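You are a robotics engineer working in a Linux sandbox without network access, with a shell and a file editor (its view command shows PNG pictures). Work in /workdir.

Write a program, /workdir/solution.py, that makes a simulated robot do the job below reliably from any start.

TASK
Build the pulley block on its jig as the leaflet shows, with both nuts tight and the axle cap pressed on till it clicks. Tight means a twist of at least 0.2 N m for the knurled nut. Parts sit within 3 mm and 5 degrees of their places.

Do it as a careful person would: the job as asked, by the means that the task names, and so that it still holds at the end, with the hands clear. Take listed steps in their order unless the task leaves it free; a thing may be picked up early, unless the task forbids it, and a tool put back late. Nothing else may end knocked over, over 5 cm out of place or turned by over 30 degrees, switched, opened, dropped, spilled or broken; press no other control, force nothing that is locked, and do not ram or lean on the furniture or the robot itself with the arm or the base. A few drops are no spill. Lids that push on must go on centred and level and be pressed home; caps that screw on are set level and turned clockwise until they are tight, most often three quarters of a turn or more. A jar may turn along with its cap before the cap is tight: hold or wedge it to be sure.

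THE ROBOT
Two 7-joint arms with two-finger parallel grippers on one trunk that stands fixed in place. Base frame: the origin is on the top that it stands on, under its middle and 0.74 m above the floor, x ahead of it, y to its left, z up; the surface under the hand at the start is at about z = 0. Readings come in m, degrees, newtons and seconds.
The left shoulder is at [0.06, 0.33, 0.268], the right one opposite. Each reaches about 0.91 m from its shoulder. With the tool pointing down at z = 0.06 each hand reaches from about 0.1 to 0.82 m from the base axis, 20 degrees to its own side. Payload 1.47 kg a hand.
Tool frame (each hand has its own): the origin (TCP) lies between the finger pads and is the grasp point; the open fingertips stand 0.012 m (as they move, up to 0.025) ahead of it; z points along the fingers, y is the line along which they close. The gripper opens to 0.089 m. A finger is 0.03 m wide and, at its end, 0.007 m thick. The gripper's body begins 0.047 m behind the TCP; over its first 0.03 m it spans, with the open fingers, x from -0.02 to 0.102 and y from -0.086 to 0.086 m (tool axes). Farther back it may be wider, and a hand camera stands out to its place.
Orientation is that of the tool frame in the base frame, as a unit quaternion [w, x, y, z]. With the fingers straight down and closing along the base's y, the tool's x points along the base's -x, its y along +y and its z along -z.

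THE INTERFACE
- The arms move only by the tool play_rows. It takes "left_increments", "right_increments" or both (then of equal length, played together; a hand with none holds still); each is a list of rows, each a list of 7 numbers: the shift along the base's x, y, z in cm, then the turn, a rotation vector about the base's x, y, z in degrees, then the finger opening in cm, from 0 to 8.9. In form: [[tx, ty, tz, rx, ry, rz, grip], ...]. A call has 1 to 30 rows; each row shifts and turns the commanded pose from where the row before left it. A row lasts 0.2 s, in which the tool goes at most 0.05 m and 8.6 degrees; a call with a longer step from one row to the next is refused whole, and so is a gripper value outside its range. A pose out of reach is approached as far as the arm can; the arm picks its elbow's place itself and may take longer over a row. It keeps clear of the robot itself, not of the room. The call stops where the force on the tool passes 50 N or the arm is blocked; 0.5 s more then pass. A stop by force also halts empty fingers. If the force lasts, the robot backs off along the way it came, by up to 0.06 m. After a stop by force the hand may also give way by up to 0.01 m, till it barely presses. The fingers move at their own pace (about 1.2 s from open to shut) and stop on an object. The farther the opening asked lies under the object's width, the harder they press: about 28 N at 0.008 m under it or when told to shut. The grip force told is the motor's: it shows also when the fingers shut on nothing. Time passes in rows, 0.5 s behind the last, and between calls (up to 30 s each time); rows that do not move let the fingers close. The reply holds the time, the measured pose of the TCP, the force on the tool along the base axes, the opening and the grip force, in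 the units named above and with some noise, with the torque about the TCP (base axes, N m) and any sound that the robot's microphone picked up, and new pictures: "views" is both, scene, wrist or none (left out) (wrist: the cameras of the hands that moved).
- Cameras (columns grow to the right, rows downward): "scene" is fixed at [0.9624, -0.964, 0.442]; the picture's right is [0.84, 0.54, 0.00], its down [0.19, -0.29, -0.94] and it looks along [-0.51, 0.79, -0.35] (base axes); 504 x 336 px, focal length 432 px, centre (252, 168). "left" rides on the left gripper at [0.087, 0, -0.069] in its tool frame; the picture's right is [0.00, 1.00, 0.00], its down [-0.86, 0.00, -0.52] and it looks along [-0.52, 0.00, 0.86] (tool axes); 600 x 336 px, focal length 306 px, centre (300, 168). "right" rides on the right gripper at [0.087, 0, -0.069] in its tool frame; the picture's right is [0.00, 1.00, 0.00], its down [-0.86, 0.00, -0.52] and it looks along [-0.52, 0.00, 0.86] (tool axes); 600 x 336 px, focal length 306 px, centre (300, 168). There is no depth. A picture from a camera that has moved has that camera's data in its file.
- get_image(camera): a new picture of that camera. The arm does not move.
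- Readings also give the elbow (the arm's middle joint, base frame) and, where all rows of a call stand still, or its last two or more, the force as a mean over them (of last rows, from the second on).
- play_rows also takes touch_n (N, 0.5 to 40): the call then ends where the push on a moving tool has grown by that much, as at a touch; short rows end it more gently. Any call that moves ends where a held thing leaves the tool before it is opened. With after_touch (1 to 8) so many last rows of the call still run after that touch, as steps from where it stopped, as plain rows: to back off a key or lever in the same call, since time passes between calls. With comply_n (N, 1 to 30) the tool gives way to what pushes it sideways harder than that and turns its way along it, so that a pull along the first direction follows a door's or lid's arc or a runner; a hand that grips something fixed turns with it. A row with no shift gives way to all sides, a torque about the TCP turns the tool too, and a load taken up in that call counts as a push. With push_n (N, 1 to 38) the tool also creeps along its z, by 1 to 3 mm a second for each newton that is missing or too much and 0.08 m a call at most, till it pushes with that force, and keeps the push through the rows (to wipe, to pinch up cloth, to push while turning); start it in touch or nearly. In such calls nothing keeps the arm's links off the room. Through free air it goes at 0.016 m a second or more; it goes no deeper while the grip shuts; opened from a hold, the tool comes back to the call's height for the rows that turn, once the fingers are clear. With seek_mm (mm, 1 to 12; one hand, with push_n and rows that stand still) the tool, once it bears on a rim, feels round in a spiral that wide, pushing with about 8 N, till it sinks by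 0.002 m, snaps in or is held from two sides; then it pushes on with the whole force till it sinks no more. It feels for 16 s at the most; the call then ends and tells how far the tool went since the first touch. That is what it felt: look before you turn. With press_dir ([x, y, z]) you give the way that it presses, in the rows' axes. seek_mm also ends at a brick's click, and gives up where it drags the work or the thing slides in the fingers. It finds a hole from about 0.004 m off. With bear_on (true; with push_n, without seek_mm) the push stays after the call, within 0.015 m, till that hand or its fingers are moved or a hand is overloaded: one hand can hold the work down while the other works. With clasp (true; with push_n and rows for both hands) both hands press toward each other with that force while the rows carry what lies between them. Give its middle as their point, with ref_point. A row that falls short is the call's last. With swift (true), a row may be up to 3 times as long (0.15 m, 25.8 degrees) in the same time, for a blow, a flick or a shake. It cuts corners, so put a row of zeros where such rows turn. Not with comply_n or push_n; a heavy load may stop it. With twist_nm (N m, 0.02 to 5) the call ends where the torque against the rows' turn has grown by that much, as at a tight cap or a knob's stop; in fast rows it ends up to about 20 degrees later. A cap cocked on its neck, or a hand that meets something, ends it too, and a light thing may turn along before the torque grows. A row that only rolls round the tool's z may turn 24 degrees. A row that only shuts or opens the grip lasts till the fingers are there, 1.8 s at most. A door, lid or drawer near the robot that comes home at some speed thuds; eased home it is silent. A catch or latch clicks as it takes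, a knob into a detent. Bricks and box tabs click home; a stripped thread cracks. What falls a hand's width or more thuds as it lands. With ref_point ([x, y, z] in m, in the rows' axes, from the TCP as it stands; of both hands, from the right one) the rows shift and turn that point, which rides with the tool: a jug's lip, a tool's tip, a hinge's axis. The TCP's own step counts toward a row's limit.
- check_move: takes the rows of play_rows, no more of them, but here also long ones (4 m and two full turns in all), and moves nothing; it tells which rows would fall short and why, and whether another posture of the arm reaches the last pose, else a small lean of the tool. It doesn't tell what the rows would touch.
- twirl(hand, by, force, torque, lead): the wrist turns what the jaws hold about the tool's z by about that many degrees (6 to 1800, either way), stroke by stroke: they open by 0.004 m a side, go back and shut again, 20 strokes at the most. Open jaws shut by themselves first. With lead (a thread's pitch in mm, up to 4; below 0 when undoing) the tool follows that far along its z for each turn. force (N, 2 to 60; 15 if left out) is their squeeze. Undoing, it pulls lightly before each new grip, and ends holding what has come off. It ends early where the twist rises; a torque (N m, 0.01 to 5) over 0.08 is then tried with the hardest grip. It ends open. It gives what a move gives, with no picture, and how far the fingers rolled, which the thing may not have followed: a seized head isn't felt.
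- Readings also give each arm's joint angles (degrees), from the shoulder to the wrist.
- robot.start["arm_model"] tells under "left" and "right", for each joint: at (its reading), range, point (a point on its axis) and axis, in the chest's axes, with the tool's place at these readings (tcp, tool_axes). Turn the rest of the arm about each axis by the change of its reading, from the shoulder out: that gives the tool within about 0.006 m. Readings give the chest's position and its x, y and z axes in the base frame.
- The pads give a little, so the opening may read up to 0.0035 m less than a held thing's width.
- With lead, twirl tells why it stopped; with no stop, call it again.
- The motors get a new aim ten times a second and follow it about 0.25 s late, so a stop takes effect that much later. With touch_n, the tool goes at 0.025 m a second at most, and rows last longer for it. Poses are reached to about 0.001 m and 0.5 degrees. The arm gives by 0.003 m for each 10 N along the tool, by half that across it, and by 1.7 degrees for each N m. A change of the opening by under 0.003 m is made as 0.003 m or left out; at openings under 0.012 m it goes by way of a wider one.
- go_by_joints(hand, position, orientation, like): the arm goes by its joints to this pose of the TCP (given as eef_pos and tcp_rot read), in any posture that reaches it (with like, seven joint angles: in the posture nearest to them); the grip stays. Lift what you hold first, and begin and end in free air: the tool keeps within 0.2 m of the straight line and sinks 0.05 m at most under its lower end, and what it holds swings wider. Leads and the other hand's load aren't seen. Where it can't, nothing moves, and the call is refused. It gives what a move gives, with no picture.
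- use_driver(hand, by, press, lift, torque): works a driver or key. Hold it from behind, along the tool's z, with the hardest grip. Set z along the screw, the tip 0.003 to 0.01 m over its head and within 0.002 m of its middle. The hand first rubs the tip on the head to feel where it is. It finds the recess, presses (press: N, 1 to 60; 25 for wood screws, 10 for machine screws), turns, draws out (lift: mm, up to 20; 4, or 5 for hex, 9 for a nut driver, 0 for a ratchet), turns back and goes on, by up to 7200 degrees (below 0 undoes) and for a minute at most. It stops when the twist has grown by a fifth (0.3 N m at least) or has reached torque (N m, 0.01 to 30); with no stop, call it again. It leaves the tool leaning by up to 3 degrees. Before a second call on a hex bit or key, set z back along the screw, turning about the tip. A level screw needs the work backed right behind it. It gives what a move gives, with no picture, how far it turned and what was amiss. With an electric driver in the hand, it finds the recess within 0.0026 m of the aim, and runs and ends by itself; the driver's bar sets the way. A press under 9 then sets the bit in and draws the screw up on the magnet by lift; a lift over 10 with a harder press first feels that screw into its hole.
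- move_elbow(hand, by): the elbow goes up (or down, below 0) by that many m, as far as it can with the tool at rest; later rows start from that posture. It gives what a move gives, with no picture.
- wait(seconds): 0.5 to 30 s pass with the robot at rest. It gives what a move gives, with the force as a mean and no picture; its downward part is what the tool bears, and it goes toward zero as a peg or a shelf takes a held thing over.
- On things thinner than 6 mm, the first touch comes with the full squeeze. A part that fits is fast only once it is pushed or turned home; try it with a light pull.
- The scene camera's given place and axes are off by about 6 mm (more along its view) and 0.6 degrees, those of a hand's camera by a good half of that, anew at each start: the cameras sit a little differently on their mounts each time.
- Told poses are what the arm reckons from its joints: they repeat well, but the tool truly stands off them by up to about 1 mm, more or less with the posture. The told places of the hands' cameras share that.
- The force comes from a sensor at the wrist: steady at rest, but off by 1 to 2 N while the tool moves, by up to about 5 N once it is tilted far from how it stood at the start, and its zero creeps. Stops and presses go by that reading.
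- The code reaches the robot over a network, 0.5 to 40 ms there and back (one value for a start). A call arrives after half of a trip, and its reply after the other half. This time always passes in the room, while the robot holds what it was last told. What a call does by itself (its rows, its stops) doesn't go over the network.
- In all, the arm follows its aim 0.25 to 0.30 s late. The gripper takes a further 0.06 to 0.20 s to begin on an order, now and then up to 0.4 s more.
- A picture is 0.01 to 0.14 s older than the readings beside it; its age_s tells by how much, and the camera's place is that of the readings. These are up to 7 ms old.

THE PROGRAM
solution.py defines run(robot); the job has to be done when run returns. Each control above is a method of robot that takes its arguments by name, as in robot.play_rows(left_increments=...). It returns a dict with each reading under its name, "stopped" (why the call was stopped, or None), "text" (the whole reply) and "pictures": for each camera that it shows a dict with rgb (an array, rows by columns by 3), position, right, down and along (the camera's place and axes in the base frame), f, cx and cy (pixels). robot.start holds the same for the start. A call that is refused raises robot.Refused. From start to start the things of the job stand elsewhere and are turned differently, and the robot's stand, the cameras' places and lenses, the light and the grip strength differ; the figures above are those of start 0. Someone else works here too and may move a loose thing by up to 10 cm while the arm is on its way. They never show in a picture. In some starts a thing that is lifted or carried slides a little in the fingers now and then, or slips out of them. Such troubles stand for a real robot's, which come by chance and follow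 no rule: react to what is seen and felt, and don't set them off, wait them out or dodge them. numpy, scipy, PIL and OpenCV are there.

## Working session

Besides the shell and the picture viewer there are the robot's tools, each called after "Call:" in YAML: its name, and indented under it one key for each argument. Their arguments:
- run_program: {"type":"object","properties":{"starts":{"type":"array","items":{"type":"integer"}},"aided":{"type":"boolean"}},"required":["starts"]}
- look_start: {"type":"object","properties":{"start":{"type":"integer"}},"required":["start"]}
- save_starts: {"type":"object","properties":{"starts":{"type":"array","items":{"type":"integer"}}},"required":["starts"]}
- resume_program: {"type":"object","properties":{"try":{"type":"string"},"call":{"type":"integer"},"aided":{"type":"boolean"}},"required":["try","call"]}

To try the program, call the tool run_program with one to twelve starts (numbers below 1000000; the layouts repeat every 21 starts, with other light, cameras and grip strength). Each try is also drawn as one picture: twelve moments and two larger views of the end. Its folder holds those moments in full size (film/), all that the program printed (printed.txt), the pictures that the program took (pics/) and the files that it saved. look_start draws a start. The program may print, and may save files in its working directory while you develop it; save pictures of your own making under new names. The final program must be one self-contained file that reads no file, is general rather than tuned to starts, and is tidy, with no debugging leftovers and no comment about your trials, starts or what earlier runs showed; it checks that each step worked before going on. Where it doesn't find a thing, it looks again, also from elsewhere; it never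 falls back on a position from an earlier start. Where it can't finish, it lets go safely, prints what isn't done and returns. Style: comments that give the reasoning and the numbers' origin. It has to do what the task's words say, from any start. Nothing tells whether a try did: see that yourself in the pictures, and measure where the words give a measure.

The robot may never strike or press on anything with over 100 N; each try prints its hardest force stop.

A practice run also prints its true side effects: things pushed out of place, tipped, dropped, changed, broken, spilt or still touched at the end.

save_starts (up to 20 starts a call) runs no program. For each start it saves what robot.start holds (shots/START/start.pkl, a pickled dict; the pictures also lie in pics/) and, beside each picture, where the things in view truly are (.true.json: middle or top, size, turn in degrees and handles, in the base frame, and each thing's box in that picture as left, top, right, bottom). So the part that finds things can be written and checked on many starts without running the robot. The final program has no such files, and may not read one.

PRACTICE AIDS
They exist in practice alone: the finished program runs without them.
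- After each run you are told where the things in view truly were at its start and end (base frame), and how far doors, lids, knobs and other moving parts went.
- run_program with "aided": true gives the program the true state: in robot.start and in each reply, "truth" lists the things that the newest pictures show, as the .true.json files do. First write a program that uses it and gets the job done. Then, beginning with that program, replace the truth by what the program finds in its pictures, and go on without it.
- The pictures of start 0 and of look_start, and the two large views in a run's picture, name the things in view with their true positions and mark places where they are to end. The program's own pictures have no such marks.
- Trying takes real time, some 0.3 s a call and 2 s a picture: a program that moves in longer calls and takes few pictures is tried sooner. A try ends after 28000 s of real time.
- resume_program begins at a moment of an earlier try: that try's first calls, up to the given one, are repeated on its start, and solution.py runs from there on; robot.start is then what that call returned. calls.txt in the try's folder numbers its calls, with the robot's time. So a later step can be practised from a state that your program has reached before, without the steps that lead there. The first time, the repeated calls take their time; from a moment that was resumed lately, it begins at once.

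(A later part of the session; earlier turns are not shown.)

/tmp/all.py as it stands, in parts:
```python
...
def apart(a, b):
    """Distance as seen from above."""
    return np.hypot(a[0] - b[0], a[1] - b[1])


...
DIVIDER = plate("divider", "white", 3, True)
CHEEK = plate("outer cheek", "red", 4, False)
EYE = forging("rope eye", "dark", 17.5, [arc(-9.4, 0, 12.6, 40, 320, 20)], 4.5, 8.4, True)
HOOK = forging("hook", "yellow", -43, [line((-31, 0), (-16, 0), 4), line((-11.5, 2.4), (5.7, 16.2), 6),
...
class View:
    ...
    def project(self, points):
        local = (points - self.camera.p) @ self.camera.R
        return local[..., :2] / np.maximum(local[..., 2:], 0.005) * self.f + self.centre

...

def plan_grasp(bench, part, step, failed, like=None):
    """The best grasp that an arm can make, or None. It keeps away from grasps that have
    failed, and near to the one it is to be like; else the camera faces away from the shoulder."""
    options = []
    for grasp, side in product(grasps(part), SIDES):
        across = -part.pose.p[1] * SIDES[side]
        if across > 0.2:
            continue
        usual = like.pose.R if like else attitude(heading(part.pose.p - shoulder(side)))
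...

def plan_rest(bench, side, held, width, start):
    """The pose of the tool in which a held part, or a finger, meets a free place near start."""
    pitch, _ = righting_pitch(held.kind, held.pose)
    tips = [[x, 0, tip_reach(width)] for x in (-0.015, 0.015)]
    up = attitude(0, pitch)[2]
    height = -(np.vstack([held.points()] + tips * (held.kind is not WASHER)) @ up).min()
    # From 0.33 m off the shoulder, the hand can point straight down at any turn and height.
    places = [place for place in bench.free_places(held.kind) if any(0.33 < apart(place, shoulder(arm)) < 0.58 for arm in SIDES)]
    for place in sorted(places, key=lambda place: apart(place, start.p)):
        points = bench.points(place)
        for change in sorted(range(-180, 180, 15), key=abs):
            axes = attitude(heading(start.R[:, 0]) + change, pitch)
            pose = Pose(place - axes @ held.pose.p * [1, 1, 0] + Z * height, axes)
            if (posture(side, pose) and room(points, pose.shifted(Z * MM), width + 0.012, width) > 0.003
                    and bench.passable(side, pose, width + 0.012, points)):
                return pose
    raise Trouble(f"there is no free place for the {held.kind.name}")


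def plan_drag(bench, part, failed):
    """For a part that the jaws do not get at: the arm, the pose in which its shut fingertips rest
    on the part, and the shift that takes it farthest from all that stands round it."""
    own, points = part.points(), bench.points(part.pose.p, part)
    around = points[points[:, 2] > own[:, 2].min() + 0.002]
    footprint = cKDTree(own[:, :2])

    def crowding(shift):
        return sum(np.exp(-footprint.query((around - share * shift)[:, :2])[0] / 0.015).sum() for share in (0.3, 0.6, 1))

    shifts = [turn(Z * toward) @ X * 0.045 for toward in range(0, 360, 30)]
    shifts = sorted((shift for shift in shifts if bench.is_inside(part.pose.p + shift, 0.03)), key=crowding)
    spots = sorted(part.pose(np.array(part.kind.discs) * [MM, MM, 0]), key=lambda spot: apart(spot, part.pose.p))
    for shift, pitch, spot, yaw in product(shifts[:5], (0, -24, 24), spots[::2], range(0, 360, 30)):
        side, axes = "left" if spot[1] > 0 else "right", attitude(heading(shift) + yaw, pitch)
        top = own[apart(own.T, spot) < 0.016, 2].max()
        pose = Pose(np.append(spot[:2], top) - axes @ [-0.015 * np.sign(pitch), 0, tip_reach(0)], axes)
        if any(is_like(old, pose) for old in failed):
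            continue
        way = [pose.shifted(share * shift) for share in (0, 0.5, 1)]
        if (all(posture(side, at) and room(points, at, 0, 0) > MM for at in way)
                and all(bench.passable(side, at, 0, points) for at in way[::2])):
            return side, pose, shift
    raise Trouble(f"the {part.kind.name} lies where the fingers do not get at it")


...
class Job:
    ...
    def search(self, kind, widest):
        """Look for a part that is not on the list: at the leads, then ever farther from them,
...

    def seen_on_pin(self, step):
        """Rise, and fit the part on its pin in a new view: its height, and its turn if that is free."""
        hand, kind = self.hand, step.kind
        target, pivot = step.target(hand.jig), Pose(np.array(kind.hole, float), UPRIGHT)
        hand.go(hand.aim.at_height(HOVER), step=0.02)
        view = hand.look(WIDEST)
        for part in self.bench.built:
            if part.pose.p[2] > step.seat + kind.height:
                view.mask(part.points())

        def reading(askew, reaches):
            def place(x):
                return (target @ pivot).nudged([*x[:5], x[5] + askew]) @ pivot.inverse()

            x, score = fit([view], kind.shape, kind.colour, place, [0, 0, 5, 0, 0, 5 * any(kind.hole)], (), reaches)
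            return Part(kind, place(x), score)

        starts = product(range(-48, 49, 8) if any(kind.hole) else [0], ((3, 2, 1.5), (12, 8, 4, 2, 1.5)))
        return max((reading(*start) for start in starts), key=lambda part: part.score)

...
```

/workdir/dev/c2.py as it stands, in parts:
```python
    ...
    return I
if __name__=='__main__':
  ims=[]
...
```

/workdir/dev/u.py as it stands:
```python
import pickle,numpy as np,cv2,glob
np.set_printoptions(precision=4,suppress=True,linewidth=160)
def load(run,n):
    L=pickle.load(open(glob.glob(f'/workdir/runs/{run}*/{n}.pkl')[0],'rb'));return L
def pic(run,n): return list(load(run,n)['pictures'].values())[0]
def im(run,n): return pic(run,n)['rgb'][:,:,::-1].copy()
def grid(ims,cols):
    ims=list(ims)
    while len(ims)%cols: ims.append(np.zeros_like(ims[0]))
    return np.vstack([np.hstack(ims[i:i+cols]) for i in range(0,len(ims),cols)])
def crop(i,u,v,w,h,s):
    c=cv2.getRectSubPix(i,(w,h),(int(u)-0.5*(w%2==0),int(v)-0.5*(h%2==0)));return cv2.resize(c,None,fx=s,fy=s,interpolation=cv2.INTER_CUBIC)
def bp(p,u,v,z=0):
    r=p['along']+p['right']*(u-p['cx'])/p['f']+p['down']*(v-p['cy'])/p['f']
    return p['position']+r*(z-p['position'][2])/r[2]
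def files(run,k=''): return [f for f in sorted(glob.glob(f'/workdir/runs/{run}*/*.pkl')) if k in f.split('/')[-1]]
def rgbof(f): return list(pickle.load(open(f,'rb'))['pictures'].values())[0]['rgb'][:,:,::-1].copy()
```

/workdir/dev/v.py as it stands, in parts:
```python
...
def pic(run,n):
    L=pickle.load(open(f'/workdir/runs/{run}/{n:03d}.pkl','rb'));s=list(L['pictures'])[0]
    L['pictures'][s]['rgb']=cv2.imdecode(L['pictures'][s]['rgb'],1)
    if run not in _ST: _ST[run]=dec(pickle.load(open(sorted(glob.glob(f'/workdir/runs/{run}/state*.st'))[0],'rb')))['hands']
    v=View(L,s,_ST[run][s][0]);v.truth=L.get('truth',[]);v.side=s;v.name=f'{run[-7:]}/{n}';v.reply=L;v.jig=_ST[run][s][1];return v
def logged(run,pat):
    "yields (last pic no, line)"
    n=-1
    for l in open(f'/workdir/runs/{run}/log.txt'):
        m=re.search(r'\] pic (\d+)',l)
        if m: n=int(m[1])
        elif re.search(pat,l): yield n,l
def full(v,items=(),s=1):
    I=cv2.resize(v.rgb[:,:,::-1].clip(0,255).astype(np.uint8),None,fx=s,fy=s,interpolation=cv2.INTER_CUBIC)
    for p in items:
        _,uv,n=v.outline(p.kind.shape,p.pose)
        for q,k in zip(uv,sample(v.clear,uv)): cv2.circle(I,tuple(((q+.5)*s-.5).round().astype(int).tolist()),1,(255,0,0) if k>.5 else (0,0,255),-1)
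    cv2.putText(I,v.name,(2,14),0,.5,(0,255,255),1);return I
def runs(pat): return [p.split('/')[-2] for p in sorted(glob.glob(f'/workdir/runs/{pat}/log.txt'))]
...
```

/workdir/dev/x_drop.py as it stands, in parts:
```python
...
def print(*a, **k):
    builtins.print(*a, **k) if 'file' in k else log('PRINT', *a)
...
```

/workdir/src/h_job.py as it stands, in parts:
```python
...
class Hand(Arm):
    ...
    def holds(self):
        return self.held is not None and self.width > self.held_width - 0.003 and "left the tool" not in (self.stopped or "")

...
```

```bash
cd /workdir/dev; cat > s.py <<'E'
from v import *
NM={'bush':'bush','sheave':'sheave','spacer':'spacer','divider':'divider','rope eye':'eye','hook':'hook','outer cheek':'outer','washer':'washer','nut':'nut','cap':'cap'}
def truth(run,n): return pickle.load(open(f'/workdir/runs/{run}/{n:03d}.pkl','rb')).get('truth',[])
def ft(t): return f"T({t['centre'][0]*1e3:.0f} {t['centre'][1]*1e3:.0f} {t['centre'][2]*1e3:.0f} t{t['tilt']})"
def short(s): return re.sub(r'(-?\d+)\.\d(?=[ )])',r'\1',s).replace(' y0 t0','').replace(' y-0 t0','').replace(' t0)',')')
def show(run,step,maxl=14,after='DROP'):
    on=False;out=[];cur='';go=after is None
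    L=list(logged(run,'.'))
    for n,l in L:
        if '======' in l:
            on=int(l.split()[3])==step
            if on: kind=re.search(r'====== \d+ (.*) on the',l)[1]
            continue
        if not on: continue
        l=re.sub(r' +cpu.*','',l.split('] ',1)[1].strip()) if '] ' in l else l;w=l.split()[0]
        if w=='DROP': out=[];cur='DROP '+short(l[l.index('u='):]);continue
        res=short(l.split('->')[-1].strip()).replace(kind,'')
        if w=='study':
            near=np.array(re.search(r'\[\s*([-\d. e]+)\]',l[l.index(kind):])[1].split(),float);wide='0.2000' in l
            T=[t for t in truth(run,n) if NM[kind] in t['name'] and apart(t['centre'],near)<(.2 if wide else .04)]
            cur+=f" {'S' if wide else 'C'}{n}{res}{''.join(map(ft,T))}"
        elif w=='choose': cur+=' ch'+res
        elif w=='plan_grasp': cur+=' '+res.replace('Gleft','Gl').replace('Gright','Gr').replace('None','G-')
        elif w=='take' and 'RAISED' not in l: cur+=' took'
        elif w in('plan_rest','plan_drag') and 'RAISED' not in l: cur+=f' {w[5:]}{res}'
        elif w=='thread': cur+=' thr'+res[:7]
        elif w=='seen_on_pin': cur+=f' pin{n}'+res
        elif w=='attempt': out.append(cur+' => '+(l.split('RAISED')[1][:40] if 'RAISED' in l else res));cur=''
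    print('##',run,step,kind);[print(' ',o[:420]) for o in out[:maxl]]
if __name__=='__main__':
    for a in sys.argv[3:]:
        s,k=a.split('/');show(f'{sys.argv[1]}_start{s}',int(k),int(sys.argv[2]))
E
python s.py 020 6 10/5 12/0 4/0 5/5 6/10 3/5
```

```text
## 020_start10 5 bush
  DROP u=0.54 (446 51 159 y-71 t179) =>  dropped by the harness
   S60[(463 138 7 y105 t90)s0.54 (512 -31 31 y18 t90)s0.32]T(480 -50 36 t0)T(464 139 7 t90) ch(463 138 7 y105 t90)s0.54 Gl(461 148 26 y105 t180)o27 c47 C62[(464 139 7 y102 t90)s0.64]T(464 139 7 t90) Gl(461 148 26 y102 t180)o27 c42 took rest(440 171 26 y42 t115) => None
   ch(512 -31 31 y18 t90)s0.32 Gr(522 -28 50 y18 t180)o27 c54 C64[]T(480 -50 36 t0) =>  the bush is not where it was seen
   S66[]T(480 -50 36 t0) S68[]T(480 -50 36 t0)T(446 177 8 t0) S70[(450 -83 50 y2 t27)s0.65 (496 -114 46 y0 t38)s0.40 (547 -54 111 y-3 t28)s0.36 (562 -44 122 y-3 t29)s0.35]T(480 -50 36 t0) ch(450 -83 50 y2 t27)s0.65 Gl(441 -87 70 y-45 t153)o27 c7 C72[] =>  the bush is not where it was seen
   S74[]T(480 -50 36 t0) S76[(377 -103 7 y87 t90)s0.33]T(480 -50 36 t0)T(446 177 8 t0) ch(377 -103 7 y87 t90)s0.33 G- drag[right (377 -103 39 y120 t180) [-0.022  0.039  0.   ]] => None
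   S78[]T(480 -50 36 t0) S80[]T(480 -50 36 t0) S82[]T(480 -50 36 t0) S84[(442 -173 19 y-0 t90)s0.38 (395 -202 12 y2 t90)s0.32] ch(442 -173 19 y-0 t90)s0.38 G- =>  the bush lies where the fingers do not 
## 020_start12 0 bush
  DROP u=0.74 (479 1 160 y-113 t179) =>  dropped by the harness
   S19[(571 -13 8)s0.66 (329 -46 8)s0.64]T(572 -13 8 t0)T(331 -46 8 t0)T(482 111 55 t90) S21[]T(572 -13 8 t0)T(482 111 55 t90) S23[(440 160 7 y88 t90)s0.32 (515 158 7 y1 t90)s0.31]T(482 111 55 t90) ch(440 160 7 y88 t90)s0.32 G- drag[left (440 160 39 y180 t180) [-0.022  0.039  0.   ]] => None
   S25[(441 160 7 y87 t90)s0.39]T(482 111 55 t90) ch(441 160 7 y87 t90)s0.39 G- drag[left (441 160 39 y-0 t180) [-0.022  0.039  0.   ]] => None
   S27[(441 160 7 y88 t90)s0.37]T(482 111 55 t90) ch(441 160 7 y88 t90)s0.37 G- drag[left (439 163 43 y120 t156) [-0.022  0.039  0.   ]] => None
   S29[]T(482 111 55 t90) S31[(519 160 19 y88 t90)s0.34]T(482 111 55 t90) S33[(442 161 7 y-2 t90)s0.60]T(482 111 55 t90) ch(442 161 7 y-2 t90)s0.60 G- =>  the bush lies where the fingers do not 
   S35[]T(482 111 55 t90) S37[(518 158 19 y92 t90)s0.37]T(482 111 55 t90) S39[(442 161 7 y-2 t90)s0.61]T(482 111 55 t90) ch(442 161 7 y-2 t90)s0.61 =>  the bush lies where the fingers do not 
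## 020_start4 0 bush
  DROP u=0.91 (500 53 159 y-86 t179) =>  dropped by the harness
   S23[]T(505 112 31 t90) S25[]T(505 112 31 t90) S27[] S29[]T(505 112 31 t90) S31[]T(505 112 31 t90) S33[]T(505 112 31 t90) S35[(400 -2 124 y0 t34)s0.51 (375 -47 93 y-0 t31)s0.49]T(505 112 31 t90) ch(400 -2 124 y0 t34)s0.51 Gl(399 -13 143 y-55 t151)o27 c5 C37[] =>  the bush is not where it was seen
   S39[(378 -178 7 y89 t90)s0.31]T(505 112 31 t90) ch(378 -178 7 y89 t90)s0.31 G- =>  the bush lies where the fingers do not 
   S41[(386 -178 7 y91 t90)s0.32 (326 -177 13 y90 t90)s0.31] ch(386 -178 7 y91 t90)s0.32 G- drag[right (384 -174 43 y-60 t156) [0.    0.045 0.   ]] => None
   S43[(318 -246 11 y-5 t33)s0.35] ch(318 -246 11 y-5 t33)s0.35 G- drag[right (318 -242 51 y-90 t156) [-0.039 -0.023  0.   ]] => None
   S45[(323 -230 13 y99 t90)s0.31] ch(323 -230 13 y99 t90)s0.31 G- drag[right (320 -230 49 y-0 t156) [-0.045  0.     0.   ]] => None
## 020_start5 5 bush
  DROP u=1.00 (479 49 159 y-90 t179) =>  dropped by the harness
   S52[]T(475 52 98 t44)T(480 50 36 t0) S54[(441 211 7 y89 t90)s0.36]T(486 457 8 t0) ch(441 211 7 y89 t90)s0.36 G- drag[left (441 211 39 y180 t180) [-0.022  0.039  0.   ]] => None
   S56[(441 211 7 y94 t90)s0.42] ch(441 211 7 y94 t90)s0.42 G- drag[left (441 211 39 y-0 t180) [-0.022  0.039  0.   ]] => None
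   S58[(441 211 7 y90 t90)s0.45] ch(441 211 7 y90 t90)s0.45 G- drag[left (439 215 43 y120 t156) [-0.022  0.039  0.   ]] => None
   S60[(441 211 7 y92 t90)s0.42] ch(441 211 7 y92 t90)s0.42 G- =>  the bush lies where the fingers do not 
   S62[]T(475 52 98 t44)T(480 50 36 t0) S64[(519 211 19 y90 t90)s0.34]T(475 52 98 t44)T(480 50 36 t0) ch(519 211 19 y90 t90)s0.34 Gl(519 221 38 y90 t180)o27 c47 C66[(516 211 15 y-91 t113)s0.53] Gl(516 221 33 y90 t180)o27 c56 =>  the jaws have not closed on the bush
## 020_start6 10 bush
  DROP u=1.00 (474 -12 159 y-86 t179) =>  dropped by the harness
   S116[(399 -57 12 y84 t90)s0.33]T(583 -54 7 t90) ch(399 -57 12 y84 t90)s0.33 Gr(400 -48 31 y84 t180)o21 c54 C118[(394 -52 7 y2 t90)s0.44] Gr(394 -42 26 y92 t180)o28 c128 =>  the jaws have not closed on the bush
   S120[(394 -53 7 y87 t90)s0.38]T(583 -54 7 t90) ch(394 -53 7 y87 t90)s0.38 G- drag[right (394 -53 39 y150 t180) [-0.022  0.039  0.   ]] => None
   S122[(397 -52 12 y83 t90)s0.38]T(583 -54 7 t90) ch(397 -52 12 y83 t90)s0.38 drag[right (397 -52 44 y-120 t180) [-0.039  0.022  0.   ]] => None
   S124[(395 -53 7 y89 t90)s0.34]T(583 -54 7 t90) ch(395 -53 7 y89 t90)s0.34 G- drag[right (395 -53 39 y-60 t180) [-0.022  0.039  0.   ]] => None
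   S126[(397 -52 12 y85 t90)s0.37]T(583 -54 7 t90) ch(397 -52 12 y85 t90)s0.37 drag[right (399 -56 48 y120 t156) [-0.039  0.022  0.   ]] => None
## 020_start3 5 bush
  DROP u=0.31 (486 55 159 y-33 t179) =>  dropped by the harness
   S78[(551 129 7 y0 t90)s0.56]T(551 131 7 t90)T(480 50 36 t0) ch(551 129 7 y0 t90)s0.56 Gl(561 130 26 y0 t180)o27 c43 C80[(550 130 6 y94 t89)s0.64]T(551 131 7 t90) Gl(560 131 24 y5 t180)o27 c42 took rest(568 162 27 y-85 t115) => None
   ch(569 150 19)s0.40 Gl(569 150 41 y-15 t180)o27 c0 C82[(568 156 8)s0.57]T(569 156 8 t180) Gl(568 156 30 y-15 t180)o27 c0 took thr-0.0007 => True
```

```bash
cd /workdir/dev; cat > p.py <<'E'
from s import *
def sheet_(items,cols=2,s=1):
    out=[]
    for a in items:
        st,n,*w=a.split('/');v=pic(f'{RUN}_start{st}',int(n));I=full(v,s=s)
        for t in v.truth:
            if w and w[0] in t['name']: cv2.circle(I,tuple((v.project(np.array(t['centre']))*s).astype(int).tolist()),int(22*s),(255,0,255),1)
        out.append(I)
    while len(out)%cols: out.append(out[0]*0)
    cv2.imwrite('/workdir/view/a.png',np.vstack([np.hstack(out[i:i+cols]) for i in range(0,len(out),cols)]))
if __name__=='__main__':
    RUN=sys.argv[1];sheet_(sys.argv[2:])
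E
python p.py 020 12/19/bush 4/23/bush 5/52/bush 6/116/bush 10/70/bush 12/33/bush
```

```text
(no output)
```

View /workdir/view/a.png

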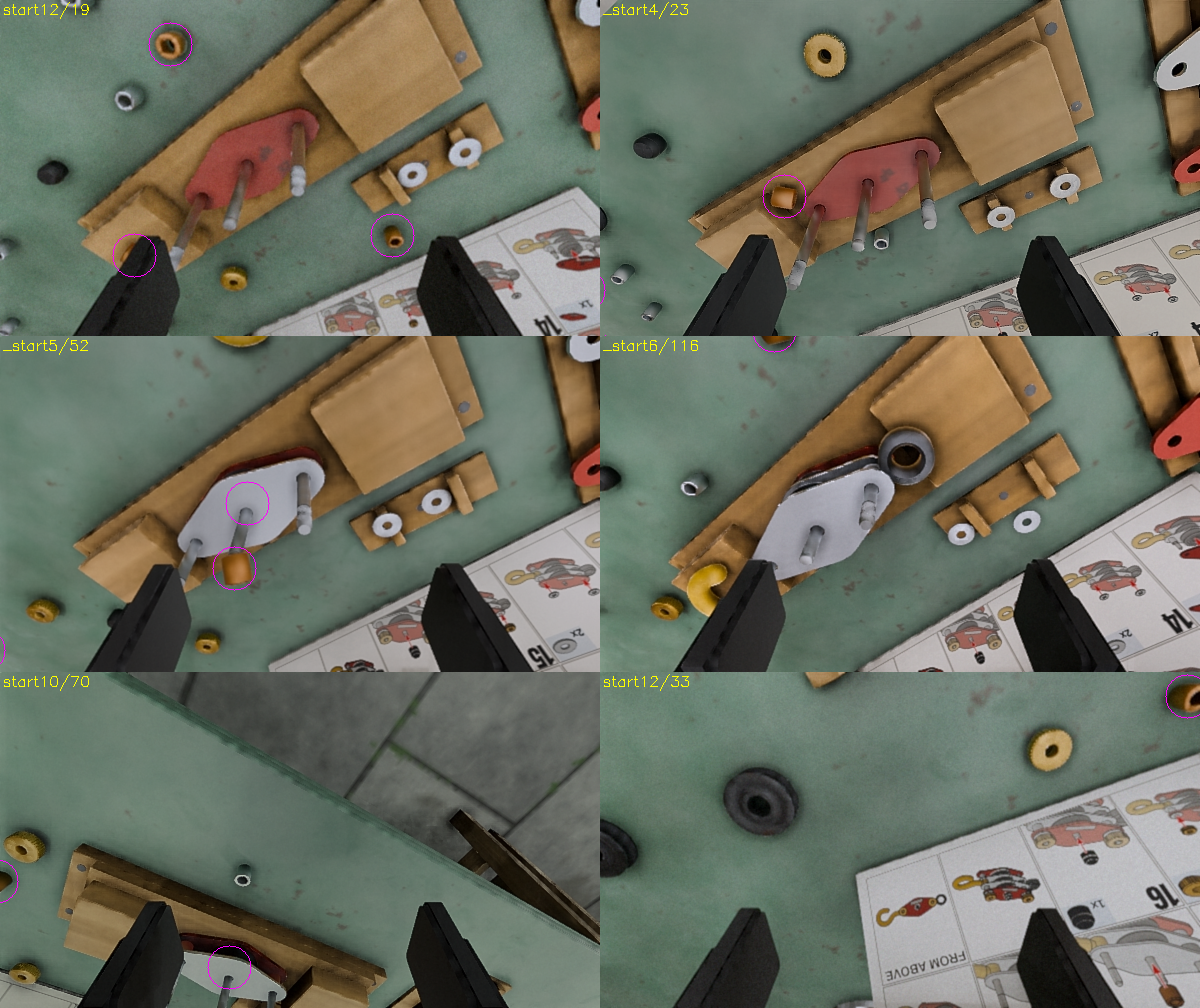

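```bash
cd /workdir/dev; python s.py 020 3 12/3 16/2 16/13 20/12 20/13 3/13 5/13 6/13 9/2 9/3 15/3 4/13 | cut -c1-330
```

```text
## 020_start12 3 spacer
  DROP u=0.66 (440 51 159 y-82 t179) =>  dropped by the harness
   S121[(493 63 30 y124 t90)s0.44]T(480 -49 36 t0)T(493 64 31 t90) ch(493 63 30 y124 t90)s0.44 G- =>  the spacer lies where the fingers do no
   S123[(493 63 30 y115 t90)s0.44 (552 248 6 y102 t90)s0.37]T(480 -49 36 t0)T(553 249 7 t90)T(493 64 31 t90) ch(493 63 30 y115 t90)s0.44 G- =>  the spacer lies where the fingers do no
## 020_start16 2 spacer
  DROP u=0.35 (438 34 159 y-39 t179) =>  dropped by the harness
   S37[(383 -80 11 y102 t90)s0.37 (380 -21 11 y80 t90)s0.37 (288 125 6 y161 t90)s0.33]T(615 63 8 t0)T(289 126 7 t90) ch(383 -80 11 y102 t90)s0.37 G- drag[right (383 -80 42 y-120 t180) [-0.045  0.     0.   ]] => None
   S39[(347 -79 6 y161 t90)s0.33 (375 -230 12 y167 t90)s0.32] ch(347 -79 6 y161 t90)s0.33 Gr(341 -77 27 y161 t168)o26 c57 C41[] =>  the spacer is not where it was seen
## 020_start16 13 spacer
  DROP u=1.00 (480 97 160 y-89 t179) =>  dropped by the harness
   S453[]T(480 99 36 t0)T(480 98 74 t180)T(633 221 8 t0) S455[]T(480 99 36 t0)T(480 98 74 t180) S457[]T(480 99 36 t0)T(480 98 74 t180) S459[(388 366 8)s0.54]T(480 99 36 t0)T(480 98 74 t180)T(389 367 8 t0) S461[]T(480 99 36 t0)T(480 98 74 t180) S463[]T(480 99 36 t0)T(480 98 74 t180)T(389 367 8 t0)T(633 221 8 t0) S465[(483 3 95 y0
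## 020_start20 12 spacer
  DROP u=0.64 (482 74 159 y-94 t179) =>  dropped by the harness
   S247[(566 138 8)s0.59]T(568 139 8 t180)T(643 74 8 t0)T(479 99 36 t180) ch(566 138 8)s0.59 Gl(566 138 31 y-15 t180)o26 c0 C249[(566 138 8)s0.69]T(568 139 8 t180) Gl(566 138 31 y-15 t180)o26 c0 took thr-0.0006 => True
## 020_start20 13 spacer
  DROP u=0.65 (466 99 159 y-79 t179) =>  dropped by the harness
   S256[(532 91 8)s0.71 (294 -37 18 y-4 t30)s0.45]T(480 3 74 t180)T(533 92 8 t0)T(479 99 36 t180) ch(532 91 8)s0.71 Gl(542 91 31 y0 t180)o26 c45 C258[(531 91 8)s0.65]T(533 92 8 t0) Gl(541 91 31 y0 t180)o26 c45 took rest(579 90 31 y-0 t180) => None
   ch(294 -37 18 y-4 t30)s0.45 Gr(289 -37 41 y-4 t180)o26 c33 C260[] =>  the spacer is not where it was seen
## 020_start3 13 spacer
  DROP u=0.32 (435 96 159 y-70 t179) =>  dropped by the harness
   S211[(387 -47 6 y117 t90)s0.32]T(297 57 7 t90)T(480 2 74 t0) ch(387 -47 6 y117 t90)s0.32 G- drag[right (387 -47 37 y-90 t180) [-0.045  0.     0.   ]] => None
   S213[(367 -206 24 y1 t90)s0.41]T(297 57 7 t90)T(480 2 74 t0) ch(367 -206 24 y1 t90)s0.41 Gr(377 -206 44 y1 t180)o26 c43 C215[] =>  the spacer is not where it was seen
## 020_start5 13 spacer
   ch(429 179 8)s0.37 Gl(419 179 31 y0 t180)o26 c55 C165[] =>  the spacer is not where it was seen
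   S167[]T(480 97 36 t0)T(480 1 36 t0)T(480 1 74 t0) S169[]T(480 97 36 t0)T(480 1 36 t0)T(480 1 74 t0) S171[]T(480 97 36 t0) S173[]T(480 97 36 t0)T(480 1 36 t0)T(480 1 74 t0) S175[]T(480 97 36 t0)T(480 1 36 t0)T(480 1 74 t0) S177[]T(480 97 36 t0)T(480 1 36 t0)T(480 1 74 t0) S179[]T(480 97 36 t0) ch(408 -30 8)s0.36 Gr(418 -30 31 
   S183[(385 -65 11 y30 t90)s0.33]T(480 97 36 t0)T(480 1 36 t0)T(480 1 74 t0) ch(385 -65 11 y30 t90)s0.33 Gl(384 -64 33 y-59 t156)o28 c154 C185[] =>  the spacer is not where it was seen
## 020_start6 13 spacer
   ch(600 125 8)s0.43 Gl(600 125 31 y-15 t180)o26 c0 C174[] =>  the spacer is not where it was seen
   S176[(598 183 8)s0.59]T(598 184 8 t180)T(480 47 36 t0) S178[(597 184 8)s0.70 (600 125 8)s0.39]T(598 184 8 t180) ch(600 125 8)s0.39 Gl(600 125 31 y-60 t180)o26 c1 C180[] =>  the spacer is not where it was seen
   S182[(597 183 8)s0.61]T(598 184 8 t180)T(480 47 36 t0) S184[(598 184 8)s0.61 (601 125 8)s0.43]T(598 184 8 t180) ch(601 125 8)s0.43 Gl(601 125 31 y30 t180)o26 c2 C186[(600 124 8)s0.38] Gl(600 124 31 y30 t180)o26 c0 =>  the jaws have not closed on the spacer
## 020_start9 2 spacer
  DROP u=0.78 (480 -82 159 y-112 t179) =>  dropped by the harness
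   S38[(511 0 32)s0.63]T(512 0 32 t180)T(568 84 8 t0) ch(511 0 32)s0.63 Gl(511 0 55 y0 t180)o26 c11 C40[(511 0 32)s0.67]T(512 0 32 t180) Gl(511 0 55 y0 t180)o26 c10 =>  a finger has met something
   S42[]T(512 0 32 t180)T(568 84 8 t0) S44[]T(512 0 32 t180)T(568 84 8 t0) S46[(511 0 32)s0.60]T(512 0 32 t180)T(568 84 8 t0) ch(511 0 32)s0.60 Gl(511 0 55 y0 t180)o26 c19 C48[(511 0 32)s0.69]T(512 0 32 t180) Gl(511 0 55 y0 t180)o26 c18 =>  a finger has met something
## 020_start9 3 spacer
   ch(333 78 8)s0.43 Gl(333 78 31 y-45 t180)o26 c0 C95[(331 78 8)s0.31] Gl(331 78 31 y-45 t180)o26 c0 =>  the jaws have not closed on the spacer
   S97[(332 78 8)s0.41]T(512 0 32 t180) ch(332 78 8)s0.41 Gl(332 78 31 y0 t180)o26 c1 C99[(332 78 8)s0.38] Gl(332 78 31 y0 t180)o26 c0 =>  the jaws have not closed on the spacer
   S101[]T(512 0 32 t180) S103[]T(512 0 32 t180)T(480 -99 36 t0) S105[(331 79 8)s0.38]T(512 0 32 t180) ch(331 79 8)s0.38 Gl(331 79 31 y-90 t180)o26 c2 C107[] =>  the spacer is not where it was seen
## 020_start15 3 spacer
  DROP u=0.75 (468 116 159 y61 t179) =>  dropped by the harness
   S46[]T(521 30 32 t180)T(480 1 36 t0)T(631 211 8 t0) S48[(481 100 94 y0 t19)s0.33]T(521 30 32 t180)T(480 1 36 t0) ch(481 100 94 y0 t19)s0.33 Gr(475 104 116 y64 t161)o26 c23 C50[] =>  the spacer is not where it was seen
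   S52[]T(521 30 32 t180)T(480 1 36 t0)T(631 211 8 t0) S54[(295 228 6 y85 t90)s0.38]T(521 30 32 t180)T(480 1 36 t0) ch(295 228 6 y85 t90)s0.38 Gl(305 228 26 y-4 t180)o28 c132 C56[(298 228 6 y84 t90)s0.40] Gl(303 227 26 y-5 t180)o28 c135 =>  a finger has met something
## 020_start4 13 spacer
  DROP u=0.34 (442 116 159 y-8 t179) =>  dropped by the harness
   S511[(366 149 8)s0.55]T(480 2 36 t0)T(367 149 8 t0)T(480 2 74 t0)T(481 98 36 t0) ch(366 149 8)s0.55 Gl(366 149 31 y-30 t180)o26 c0 C513[(366 149 8)s0.72]T(367 149 8 t0) Gl(366 149 31 y-30 t180)o26 c0 took thr-0.0003 => True
```

```bash
cd /workdir/dev; python s.py 020 5 10/15 16/15 8/15 13/16 4/16 5/16 12/16 | cut -c1-300
```

```text
## 020_start10 15 washer
  DROP u=0.16 (450 -107 160 y180 t180) =>  dropped by the harness
   S327[(397 -172 11 y0 t24)s0.87 (373 -143 5)s0.73 (486 -126 63 y5 t34)s0.33]T(398 -172 11 t28) ch(397 -172 11 y0 t24)s0.87 Gr(396 -162 31 y-96 t173)o34 c55 C329[(397 -171 11 y-0 t29)s0.74]T(398 -172 11 t28) Gr(397 -161 31 y-90 t180)o34 c49 took rest(471 -297 41 y-15 t150) =>  stopped (right hand):
   S331[(444 -233 0)s0.78 (373 -142 5)s0.73]T(445 -234 1 t0) ch(444 -233 0)s0.78 Gr(444 -244 26 y90 t125)o31 c79 C333[(445 -233 0)s0.45]T(445 -234 1 t0) Gr(445 -244 26 y90 t125)o31 c75 took rest(469 -307 44 y90 t124) => None
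   ch(373 -142 5)s0.73 Gr(373 -155 30 y90 t120)o31 c74 C335[(374 -142 5)s0.44] Gr(374 -155 30 y90 t120)o31 c69 took rest(382 -139 40 y89 t119) => None
   ch(486 -126 63 y5 t34)s0.33 Gr(498 -136 81 y92 t147)o34 c66 C337[] =>  the washer is not where it was seen
## 020_start16 15 washer
  DROP u=0.66 (480 1 159 y116 t179) =>  dropped by the harness
   S558[(446 -75 47)s0.76]T(447 -75 48 t180) ch(446 -75 47)s0.76 Gr(443 -87 72 y75 t120)o31 c65 C560[(447 -74 47)s0.76]T(447 -75 48 t180) Gr(444 -87 72 y75 t120)o31 c63 took rest(467 -208 44 y74 t120) => None
   ch(471 -195 18)s0.40 Gr(471 -195 39 y0 t180)o34 c2 C562[(470 -195 18)s0.87]T(471 -196 19 t180) Gr(470 -195 39 y0 t180)o34 c1 took thr-0.0015 => True
## 020_start8 15 washer
  DROP u=0.39 (471 -6 159 y-1 t179) =>  dropped by the harness
   S194[]T(421 -46 1 t0) S196[(421 -46 0)s0.64]T(421 -46 1 t0) ch(421 -46 0)s0.64 G- =>  the washer lies where the fingers do no
   S198[(421 -46 0)s0.65]T(421 -46 1 t0) ch(421 -46 0)s0.65 G- =>  the washer lies where the fingers do no
   S200[(421 -46 0)s0.66]T(421 -46 1 t0) ch(421 -46 0)s0.66 G- =>  the washer lies where the fingers do no
   S202[(421 -46 0)s0.65]T(421 -46 1 t0) ch(421 -46 0)s0.65 =>  the washer lies where the fingers do no
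## 020_start13 16 washer
   S353[]T(480 -48 87 t0)T(360 -79 11 t69) S355[]T(480 -48 87 t0)T(360 -79 11 t69) S357[(499 -9 86 y2 t26)s0.38]T(480 -48 87 t0)T(360 -79 11 t69) ch(499 -9 86 y2 t26)s0.38 Gr(509 -16 111 y147 t120)o31 c74 C359[] =>  the washer is not where it was seen
   S361[]T(480 -48 87 t0)T(360 -79 11 t69) S363[]T(480 -48 87 t0)T(360 -79 11 t69) S365[]T(480 -48 87 t0)T(360 -79 11 t69) S367[]T(480 -48 87 t0) S369[(498 -9 86 y2 t26)s0.39]T(480 -48 87 t0)T(360 -79 11 t69) ch(498 -9 86 y2 t26)s0.39 Gr(509 -16 111 y146 t120)o31 c78 C371[] =>  the washer is not whe
   S373[]T(480 -48 87 t0)T(360 -79 11 t69) S375[]T(480 -48 87 t0)T(360 -79 11 t69) S377[(496 8 89 y-3 t30)s0.37]T(480 -48 87 t0)T(360 -79 11 t69) ch(496 8 89 y-3 t30)s0.37 Gr(505 14 109 y32 t180)o34 c48 C379[] =>  the washer is not where it was seen
   S381[(500 8 86 y-2 t23)s0.30]T(480 -48 87 t0)T(360 -79 11 t69) ch(500 8 86 y-2 t23)s0.30 drag[left (500 8 115 y0 t180) [0.045 0.    0.   ]] => None
   S383[(479 -81 60 y3 t25)s0.34]T(481 -48 87 t0) ch(479 -81 60 y3 t25)s0.34 Gr(476 -94 79 y36 t155)o34 c73 C385[]T(481 -48 87 t0) =>  the washer is not where it was seen
## 020_start4 16 washer
   ch(419 -5 0)s0.88 G- =>  the washer lies where the fingers do no
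   S581[(420 -6 0 y0 t3)s0.59 (480 -30 64 y-0 t21)s0.35]T(480 2 87 t0) ch(420 -6 0 y0 t3)s0.59 G- =>  the washer lies where the fingers do no
   S583[(420 -6 1 y-0 t3)s0.62]T(480 2 87 t0) ch(420 -6 1 y-0 t3)s0.62 G- =>  the washer lies where the fingers do no
   S585[(420 -6 0 y0 t3)s0.62]T(480 2 87 t0) ch(420 -6 0 y0 t3)s0.62 =>  the washer lies where the fingers do no
   S587[(480 1 87 y0 t2)s0.64 (420 -6 1 y-0 t3)s0.62]T(480 2 87 t0) ch(480 1 87 y0 t2)s0.64 Gr(489 -8 112 y141 t120)o31 c68 C589[]T(480 2 87 t0) =>  the washer is not where it was seen
## 020_start5 16 washer
  DROP u=0.76 (476 79 159 y118 t179) =>  dropped by the harness
   S295[(342 -11 0)s0.78]T(343 -11 1 t180) ch(342 -11 0)s0.78 Gr(345 -13 28 y150 t140)o31 c84 C297[(343 -10 0)s0.87]T(343 -11 1 t180) Gr(346 -12 28 y150 t140)o31 c82 took =>  stopped in row 4 (right hand): the held
   S299[(342 -10 0)s0.83 (479 1 88 y-0 t5)s0.52] ch(342 -10 0)s0.83 Gr(345 -12 28 y150 t140)o31 c92 C301[(343 -10 0)s0.82] Gr(346 -12 28 y150 t140)o31 c90 took =>  stopped in row 3 (right hand): the held
   S303[(342 -10 0)s0.87 (479 2 88)s0.43] ch(342 -10 0)s0.87 Gr(346 -11 28 y150 t140)o31 c101 C305[(343 -9 0)s0.84] Gr(346 -11 28 y150 t140)o31 c98 took =>  stopped in row 3 (right hand): the held
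   S307[(343 -9 0)s0.84 (479 1 87 y-0 t5)s0.48] ch(343 -9 0)s0.84 drag[right (343 -9 25 y-90 t180) [-0.022  0.039  0.   ]] => None
## 020_start12 16 washer
   ch(378 -91 4 y-0 t3)s0.78 G- drag[right (378 -95 34 y90 t156) [-0.045  0.     0.   ]] => None
   S423[(352 -91 3 y-0 t17)s0.80]T(480 -48 83 t0)T(352 -91 4 t14) ch(352 -91 3 y-0 t17)s0.80 Gr(342 -93 24 y9 t180)o34 c68 C425[(352 -91 3 y-0 t17)s0.82]T(352 -91 4 t14) Gr(342 -92 23 y3 t180)o34 c54 took rest(407 -246 43 y2 t162) => None
   ch(409 -246 19)s0.40 Gr(409 -246 39 y0 t180)o34 c1 C427[(409 -246 18)s0.85]T(410 -247 19 t0) Gr(409 -246 39 y0 t180)o34 c1 took thr-0.0026 pin429(479 47 82 y89)s0.57 => False
   S431[]T(480 -48 83 t0)T(480 48 83 t0) S433[(480 48 83 y0 t2)s0.50]T(480 -48 83 t0)T(480 48 83 t0) ch(480 48 83 y0 t2)s0.50 Gr(479 48 104 y60 t177)o34 c5 C435[(479 47 82 y0 t2)s0.46]T(480 48 83 t0) Gr(478 47 103 y75 t177)o34 c4 took thr-0.0021 => True
```

```bash
cd /workdir/dev; cat > r2.py <<'E'
from s import *
for run in runs(sys.argv[1]):
    L=list(logged(run,'.'));kind=''
    for i,(n,l) in enumerate(L):
        if '======' in l: kind=re.search(r'====== \d+ (.*) on the',l)[1];k=l.split()[3]
        if ' take ' in l: tk=l
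        if 'attempt' in l and ('left the tool' in l or 'slipped' in l):
            m=re.search(r'-> None \((\S+) (\S+) (\S+) y\S+ t(\S+)\)',tk)
            if kind=='washer' and float(m[4])<145: continue
            print(run,k,kind,'took',short(tk[tk.index('None')+5:].split(' F[')[0]),short(tk[tk.rindex(kind):].split('s0')[0]),'->',''.join(ft(t) for t in truth(run,n+1)+truth(run,n+2)[:0] if NM[kind] in t['name']))
E
python r2.py '020*'; python s.py 020 3 15/7 9/7 15/8 16/8 12/14 10/14 4/11 13/6 | cut -c1-260
```

```text
020_start10 15 washer took (398 -162 32 y-90 t179) w23.7 washer(9 0 20 y-90 t150) -> T(445 -234 1 t0)
020_start3 12 spacer took (545 192 31 y0 t179) w13.9 spacer(0 0 23 y0 t179) -> T(480 98 36 t0)T(313 92 8 t0)T(540 154 8 t0)T(480 1 36 t180)
020_start3 14 outer cheek took (354 -209 39 y89 t179) w58.0 outer cheek(-10 0 19 y-0 t179) -> T(355 -219 20 t0)
020_start4 19 cap took (526 88 59 y-15 t167) w15.6 cap(-8 0 29 y-15 t167) -> 
020_start6 17 nut took (491 236 28 y-15 t179) w26.5 nut(-0 0 21 y-15 t179) -> T(489 232 7 t0)T(549 307 7 t0)
020_start9 0 bush took (618 195 30 y-15 t179) w14.9 bush(-0 0 22 y-14 t179) -> T(531 442 8 t0)T(616 196 8 t0)T(354 287 8 t0)
020_start9 0 bush took (615 196 29 y-15 t179) w14.9 bush(-0 0 21 y-15 t179) -> T(531 442 8 t0)T(583 117 8 t0)T(354 287 8 t0)
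020_start9 9 divider took (534 -319 35 y88 t179) w58.0 divider(0 0 16 y0 t179) -> T(542 -316 20 t0)T(480 -50 46 t0)
## 020_start15 7 rope eye
  DROP u=0.04 (592 -145 159 y-4 t179) =>  dropped by the harness
   S140[] S142[] S144[] S146[] S148[] S150[] S152[] S154[] S156[] S158[] S160[] S162[] S164[] S166[] S168[] S170[] S172[] S174[] S176[] S178[] S180[] S182[] S184[] S186[] S188[] S190[(456 32 32 y-66 t32)s0.36] ch(456 32 32 y-66 t32)s0.36 G- drag[left (441 42 7
   S192[] S194[] S196[] S198[] S200[] S202[] S204[] S206[] S208[(501 28 35 y-113 t30)s0.43] ch(501 28 35 y-113 t30)s0.43 G- drag[left (509 25 75 y30 t180) [0.045 0.    0.   ]] => None
## 020_start9 7 rope eye
  DROP u=0.56 (483 -125 160 y37 t179) =>  dropped by the harness
   S222[]T(412 13 14 t90) S224[]T(412 13 14 t90) S226[]T(412 13 14 t90) S228[] S230[]T(412 13 14 t90) S232[] S234[]T(412 13 14 t90) S236[]T(412 13 14 t90) S238[]T(412 13 14 t90) S240[]T(412 13 14 t90) S242[] S244[] S246[(497 -16 32 y-65 t32)s0.39] ch(497 -16 3
   S248[]T(412 13 14 t90) S250[]T(412 13 14 t90) S252[] S254[]T(412 13 14 t90) S256[]T(412 13 14 t90) S258[] S260[] S262[] S264[]T(412 13 14 t90) S266[]T(412 13 14 t90) S268[] S270[] S272[] S274[] S276[] S278[]T(412 13 14 t90) S280[]T(412 13 14 t90) S282[] S28
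## 020_start15 8 hook
  DROP u=0.49 (487 -64 160 y115 t179) =>  dropped by the harness
   S378[(500 -183 21 y38 t153)s0.73]T(501 -183 22 t154) ch(500 -183 21 y38 t153)s0.73 Gr(507 -182 42 y-172 t153)o22 c40 C380[(500 -182 22 y39 t154)s0.71]T(501 -183 22 t154) Gr(507 -182 43 y-173 t154)o22 c34 took rest(578 -366 27 y-157 t179) => None
   ch(569 -360 8 y57 t179)s0.40 Gr(579 -366 27 y-157 t179)o22 c35 C382[(569 -359 8 y56 t180)s0.69]T(569 -359 8 t180) Gr(578 -365 27 y-157 t180)o22 c30 took rest(578 -366 27 y-157 t179) => None
## 020_start16 8 hook
  DROP u=0.54 (496 -44 160 y-50 t179) =>  dropped by the harness
   S222[(531 -221 26 y98 t180)s0.62]T(530 -223 26 t0) ch(531 -221 26 y98 t180)s0.62 Gr(542 -220 45 y-116 t180)o22 c34 C224[(530 -222 26 y98)s0.74]T(530 -223 26 t0) Gr(519 -225 45 y-47 t180)o22 c2 C226[(530 -222 25 y98)s0.78]T(530 -223 26 t0) Gr(519 -224 44 y-4
## 020_start12 14 outer cheek
  DROP u=0.47 (443 -79 160 y77 t179) =>  dropped by the harness
   S276[]T(433 -139 27 t118) S278[]T(433 -139 27 t118) S280[]T(433 -139 27 t118) S282[]T(433 -139 27 t118) S284[]T(433 -139 27 t118) S286[]T(433 -139 27 t118) S288[]T(433 -139 27 t118) S290[(440 -139 14 y84)s0.35]T(433 -139 27 t118) ch(440 -139 14 y84)s0.35 G-
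   S292[]T(433 -139 27 t118) S294[]T(433 -139 27 t118) S296[]T(433 -139 27 t118) S298[]T(433 -139 27 t118) S300[]T(433 -139 27 t118) S302[]T(433 -139 27 t118) S304[]T(433 -139 27 t118) S306[]T(433 -139 27 t118) S308[] S310[]T(433 -139 27 t118) S312[] S314[] S3
## 020_start10 14 outer cheek
  DROP u=0.79 (470 -82 160 y-118 t180) =>  dropped by the harness
   S300[(330 -157 2 y98)s0.75]T(331 -157 2 t180) ch(330 -157 2 y98)s0.75 G- drag[right (330 -157 28 y-90 t180) [-0.039 -0.023  0.   ]] => None
   S302[(296 -177 2 y98)s0.78]T(297 -177 2 t180) ch(296 -177 2 y98)s0.78 G- drag[right (296 -177 28 y60 t180) [0.023 0.039 0.   ]] => None
## 020_start4 11 sheave
  DROP u=0.35 (423 219 160 y7 t180) =>  dropped by the harness
   S465[(358 335 7)s0.75]T(479 50 54 t180)T(360 335 7 t0)T(480 50 35 t180) ch(358 335 7)s0.75 Gl(358 335 24 y0 t180)o62 c0 C467[(359 335 7)s0.66]T(360 335 7 t0) Gl(359 335 24 y0 t180)o62 c0 took thr-0.0003 => True
## 020_start13 6 sheave
  DROP u=0.96 (477 -15 159 y-86 t179) =>  dropped by the harness
   S74[]T(480 1 35 t0) S76[]T(480 1 35 t0) S78[] S80[]T(480 1 35 t0) S82[]T(480 1 35 t0) S84[] S86[]T(480 1 35 t0) S88[]T(480 1 35 t0) S90[] S92[]T(480 1 35 t0) S94[]T(480 1 35 t0) S96[]T(480 1 35 t0) S98[(576 500 7)s0.39]T(576 500 7 t0) S100[]T(480 1 35 t0) S
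```

```bash
cd /workdir/dev; python s.py 020 4 20/18 3/18 5/18 6/17 6/18 4/19 5/19 3/19 | cut -c1-250
```

```text
## 020_start20 18 nut
  DROP u=0.00 (612 -99 160 y15 t179) =>  dropped by the harness
   S364[(646 -152 7 y0 t180)s0.55] ch(646 -152 7 y0 t180)s0.55 Gr(651 -151 25 y15 t180)o38 c77 C366[(646 -152 7 y0 t180)s0.52] Gr(651 -151 25 y15 t180)o38 c77 took rest(626 -254 27 y75 t115) => None
   S368[]T(638 -230 7 t180) S370[] S372[]T(638 -230 7 t180) S374[(396 -113 18 y88 t90)s0.32]T(638 -230 7 t180) ch(396 -113 18 y88 t90)s0.32 Gr(397 -108 37 y88 t180)o38 c49 C376[] =>  the nut is not where it was seen
   S378[] S380[(381 -108 13 y-90 t90)s0.31] ch(381 -108 13 y-90 t90)s0.31 Gl(381 -121 29 y-90 t168)o38 c42 C382[] =>  the nut is not where it was seen
## 020_start3 18 nut
  DROP u=1.00 (479 97 159 y-90 t179) =>  dropped by the harness
   S317[(478 1 102 y-10 t3)s0.38]T(479 2 102 t0)T(480 97 102 t0) ch(478 1 102 y-10 t3)s0.38 Gr(478 1 123 y43 t179)o38 c4 C319[(479 2 102 y-9 t1)s0.36]T(479 2 102 t0) Gr(479 2 123 y50 t178)o38 c4 took thr0.0111  =>  the nut has not gone down its pin
   rest(360 120 28 y90 t179) ch(360 120 7)s0.40 Gl(360 120 28 y-90 t180)o38 c2 C322[(359 119 7)s0.72]T(360 120 7 t0) Gl(359 119 28 y-90 t180)o38 c0 took thr0.0104  =>  the nut has not gone down its pin
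   rest(360 120 28 y-90 t179) ch(359 120 6)s0.40 Gl(359 120 27 y-75 t180)o38 c2 C325[(359 120 7)s0.67]T(360 121 7 t0) Gl(359 120 28 y-75 t180)o38 c0 took thr0.0085  =>  the nut has not gone down its pin
## 020_start5 18 nut
  DROP u=0.00 (487 329 160 y0 t179) =>  dropped by the harness
   S338[(480 302 7 y0 t180)s0.66] ch(480 302 7 y0 t180)s0.66 Gl(485 302 25 y0 t180)o38 c77 C340[(480 302 7 y0 t180)s0.55] Gl(485 302 25 y0 t180)o38 c77 took rest(499 310 27 y-45 t115) => None
   S342[(516 292 7 y0 t180)s0.61 (460 136 47 y-3 t32)s0.35] ch(516 292 7 y0 t180)s0.61 Gl(521 292 25 y0 t180)o38 c77 C344[(516 292 7 y0 t180)s0.57] Gl(521 292 25 y0 t180)o38 c77 took rest(499 310 27 y-45 t115) => None
   S346[(522 286 7 y0 t180)s0.59] ch(522 286 7 y0 t180)s0.59 Gl(527 286 25 y0 t180)o38 c77 C348[(522 286 7 y0 t180)s0.53] Gl(527 286 25 y0 t180)o38 c77 took rest(529 310 27 y-45 t115) => None
## 020_start6 17 nut
  DROP u=0.45 (482 35 160 y57 t179) =>  dropped by the harness
   S384[]T(482 108 58 t32) S386[(548 305 7)s0.79]T(482 108 58 t32)T(549 307 7 t0) S388[(548 306 7)s0.74]T(482 108 58 t32)T(549 307 7 t0) S390[(549 306 7)s0.69 (471 108 60 y-2 t90)s0.30]T(482 108 58 t32)T(549 307 7 t0) S392[]T(482 108 58 t32) S394[]T(
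   S400[(476 109 60 y-18 t90)s0.31]T(482 108 58 t32) S402[]T(482 108 58 t32) S404[]T(482 108 58 t32) S406[(548 306 7)s0.76 (471 108 60 y-1 t90)s0.30]T(482 108 58 t32)T(549 307 7 t0) S408[]T(482 108 58 t32) S410[]T(482 108 58 t32) S412[(544 113 99 y-2
   S416[]T(482 108 58 t32)T(549 307 7 t0) S418[(549 306 7)s0.74 (470 107 60 y6 t90)s0.31]T(482 108 58 t32)T(549 307 7 t0) S420[]T(482 108 58 t32)T(549 307 7 t0) S422[(478 115 76 y31 t90)s0.31 (472 104 60 y29 t90)s0.31]T(482 108 58 t32)T(549 307 7 t0)
## 020_start6 18 nut
  DROP u=0.00 (479 -46 184 y30 t179) =>  dropped by the harness
   S513[(460 -16 93 y0 t180)s0.56]T(439 92 57 t35)T(460 -16 92 t177) ch(460 -16 93 y0 t180)s0.56 Gr(450 -13 111 y165 t180)o38 c84 C515[(460 -16 92 y-5 t175)s0.54]T(460 -16 92 t177) Gr(449 -12 110 y165 t175)o38 c85 took rest(359 42 32 y-89 t115) => No
   S517[(364 56 7)s0.71 (439 92 56 y-0 t35)s0.60]T(440 92 57 t35)T(365 57 7 t0) ch(364 56 7)s0.71 Gr(364 56 28 y45 t180)o38 c1 C519[(364 56 7)s0.65]T(365 57 7 t0) Gr(364 56 28 y45 t180)o38 c0 took thr-0.0009 => True
## 020_start4 19 cap
  DROP u=0.79 (465 32 160 y-115 t179) =>  dropped by the harness
   S705[(512 91 31)s0.43 (479 -24 46)s0.39] ch(512 91 31)s0.43 Gl(522 94 52 y15 t180)o24 c43 C707[(512 92 31)s0.40] Gl(521 94 52 y15 t180)o24 c42 =>  a finger has met something
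   S709[(512 92 31)s0.38 (473 -26 55 y12 t90)s0.34] ch(512 92 31)s0.38 Gl(526 92 49 y180 t168)o30 c49 C711[] =>  the cap is not where it was seen
   S713[(475 -26 59 y-3 t30)s0.39 (512 91 31)s0.38] ch(512 91 31)s0.38 Gl(521 94 52 y15 t180)o24 c51 C715[(512 91 31)s0.41] Gl(521 94 52 y15 t180)o24 c50 =>  a finger has met something
## 020_start5 19 cap
  DROP u=0.19 (454 175 160 y3 t179) =>  dropped by the harness
   S400[(433 232 8 y95 t90)s0.47 (509 57 74 y-17 t90)s0.30] ch(433 232 8 y95 t90)s0.47 Gl(432 242 27 y95 t180)o30 c46 C402[(433 231 8 y-79 t90)s0.35] Gl(432 236 27 y-79 t180)o24 c86 C404[(433 232 8 y96 t90)s0.39] Gl(432 242 27 y96 t180)o30 c48 C406[(
   ch(433 232 8 y-77 t90)s0.32 Gl(432 237 27 y-77 t180)o24 c92 C408[(433 231 8 y-81 t90)s0.40] Gl(432 236 27 y-81 t180)o30 c75 took rest(417 288 24 y-80 t115) => None
   ch(420 270 21)s0.40 Gl(420 270 41 y0 t180)o30 c0 C410[] =>  the cap is not where it was seen
## 020_start3 19 cap
   ch(635 151 7)s0.65 G- => None
   S360[] S362[] S364[] S366[] S368[] S370[] S372[(329 65 7)s0.36] ch(329 65 7)s0.36 Gl(329 65 28 y-45 t180)o30 c0 C374[] =>  the cap is not where it was seen
   S376[] S378[] S380[(459 -28 33 y-1 t36)s0.44] ch(459 -28 33 y-1 t36)s0.44 G- =>  the cap lies where the fingers do not g
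   S382[] S384[(329 65 7)s0.35 (480 -25 46 y2 t20)s0.33] ch(329 65 7)s0.35 Gr(329 65 28 y60 t180)o30 c1 C386[] =>  the cap is not where it was seen
```

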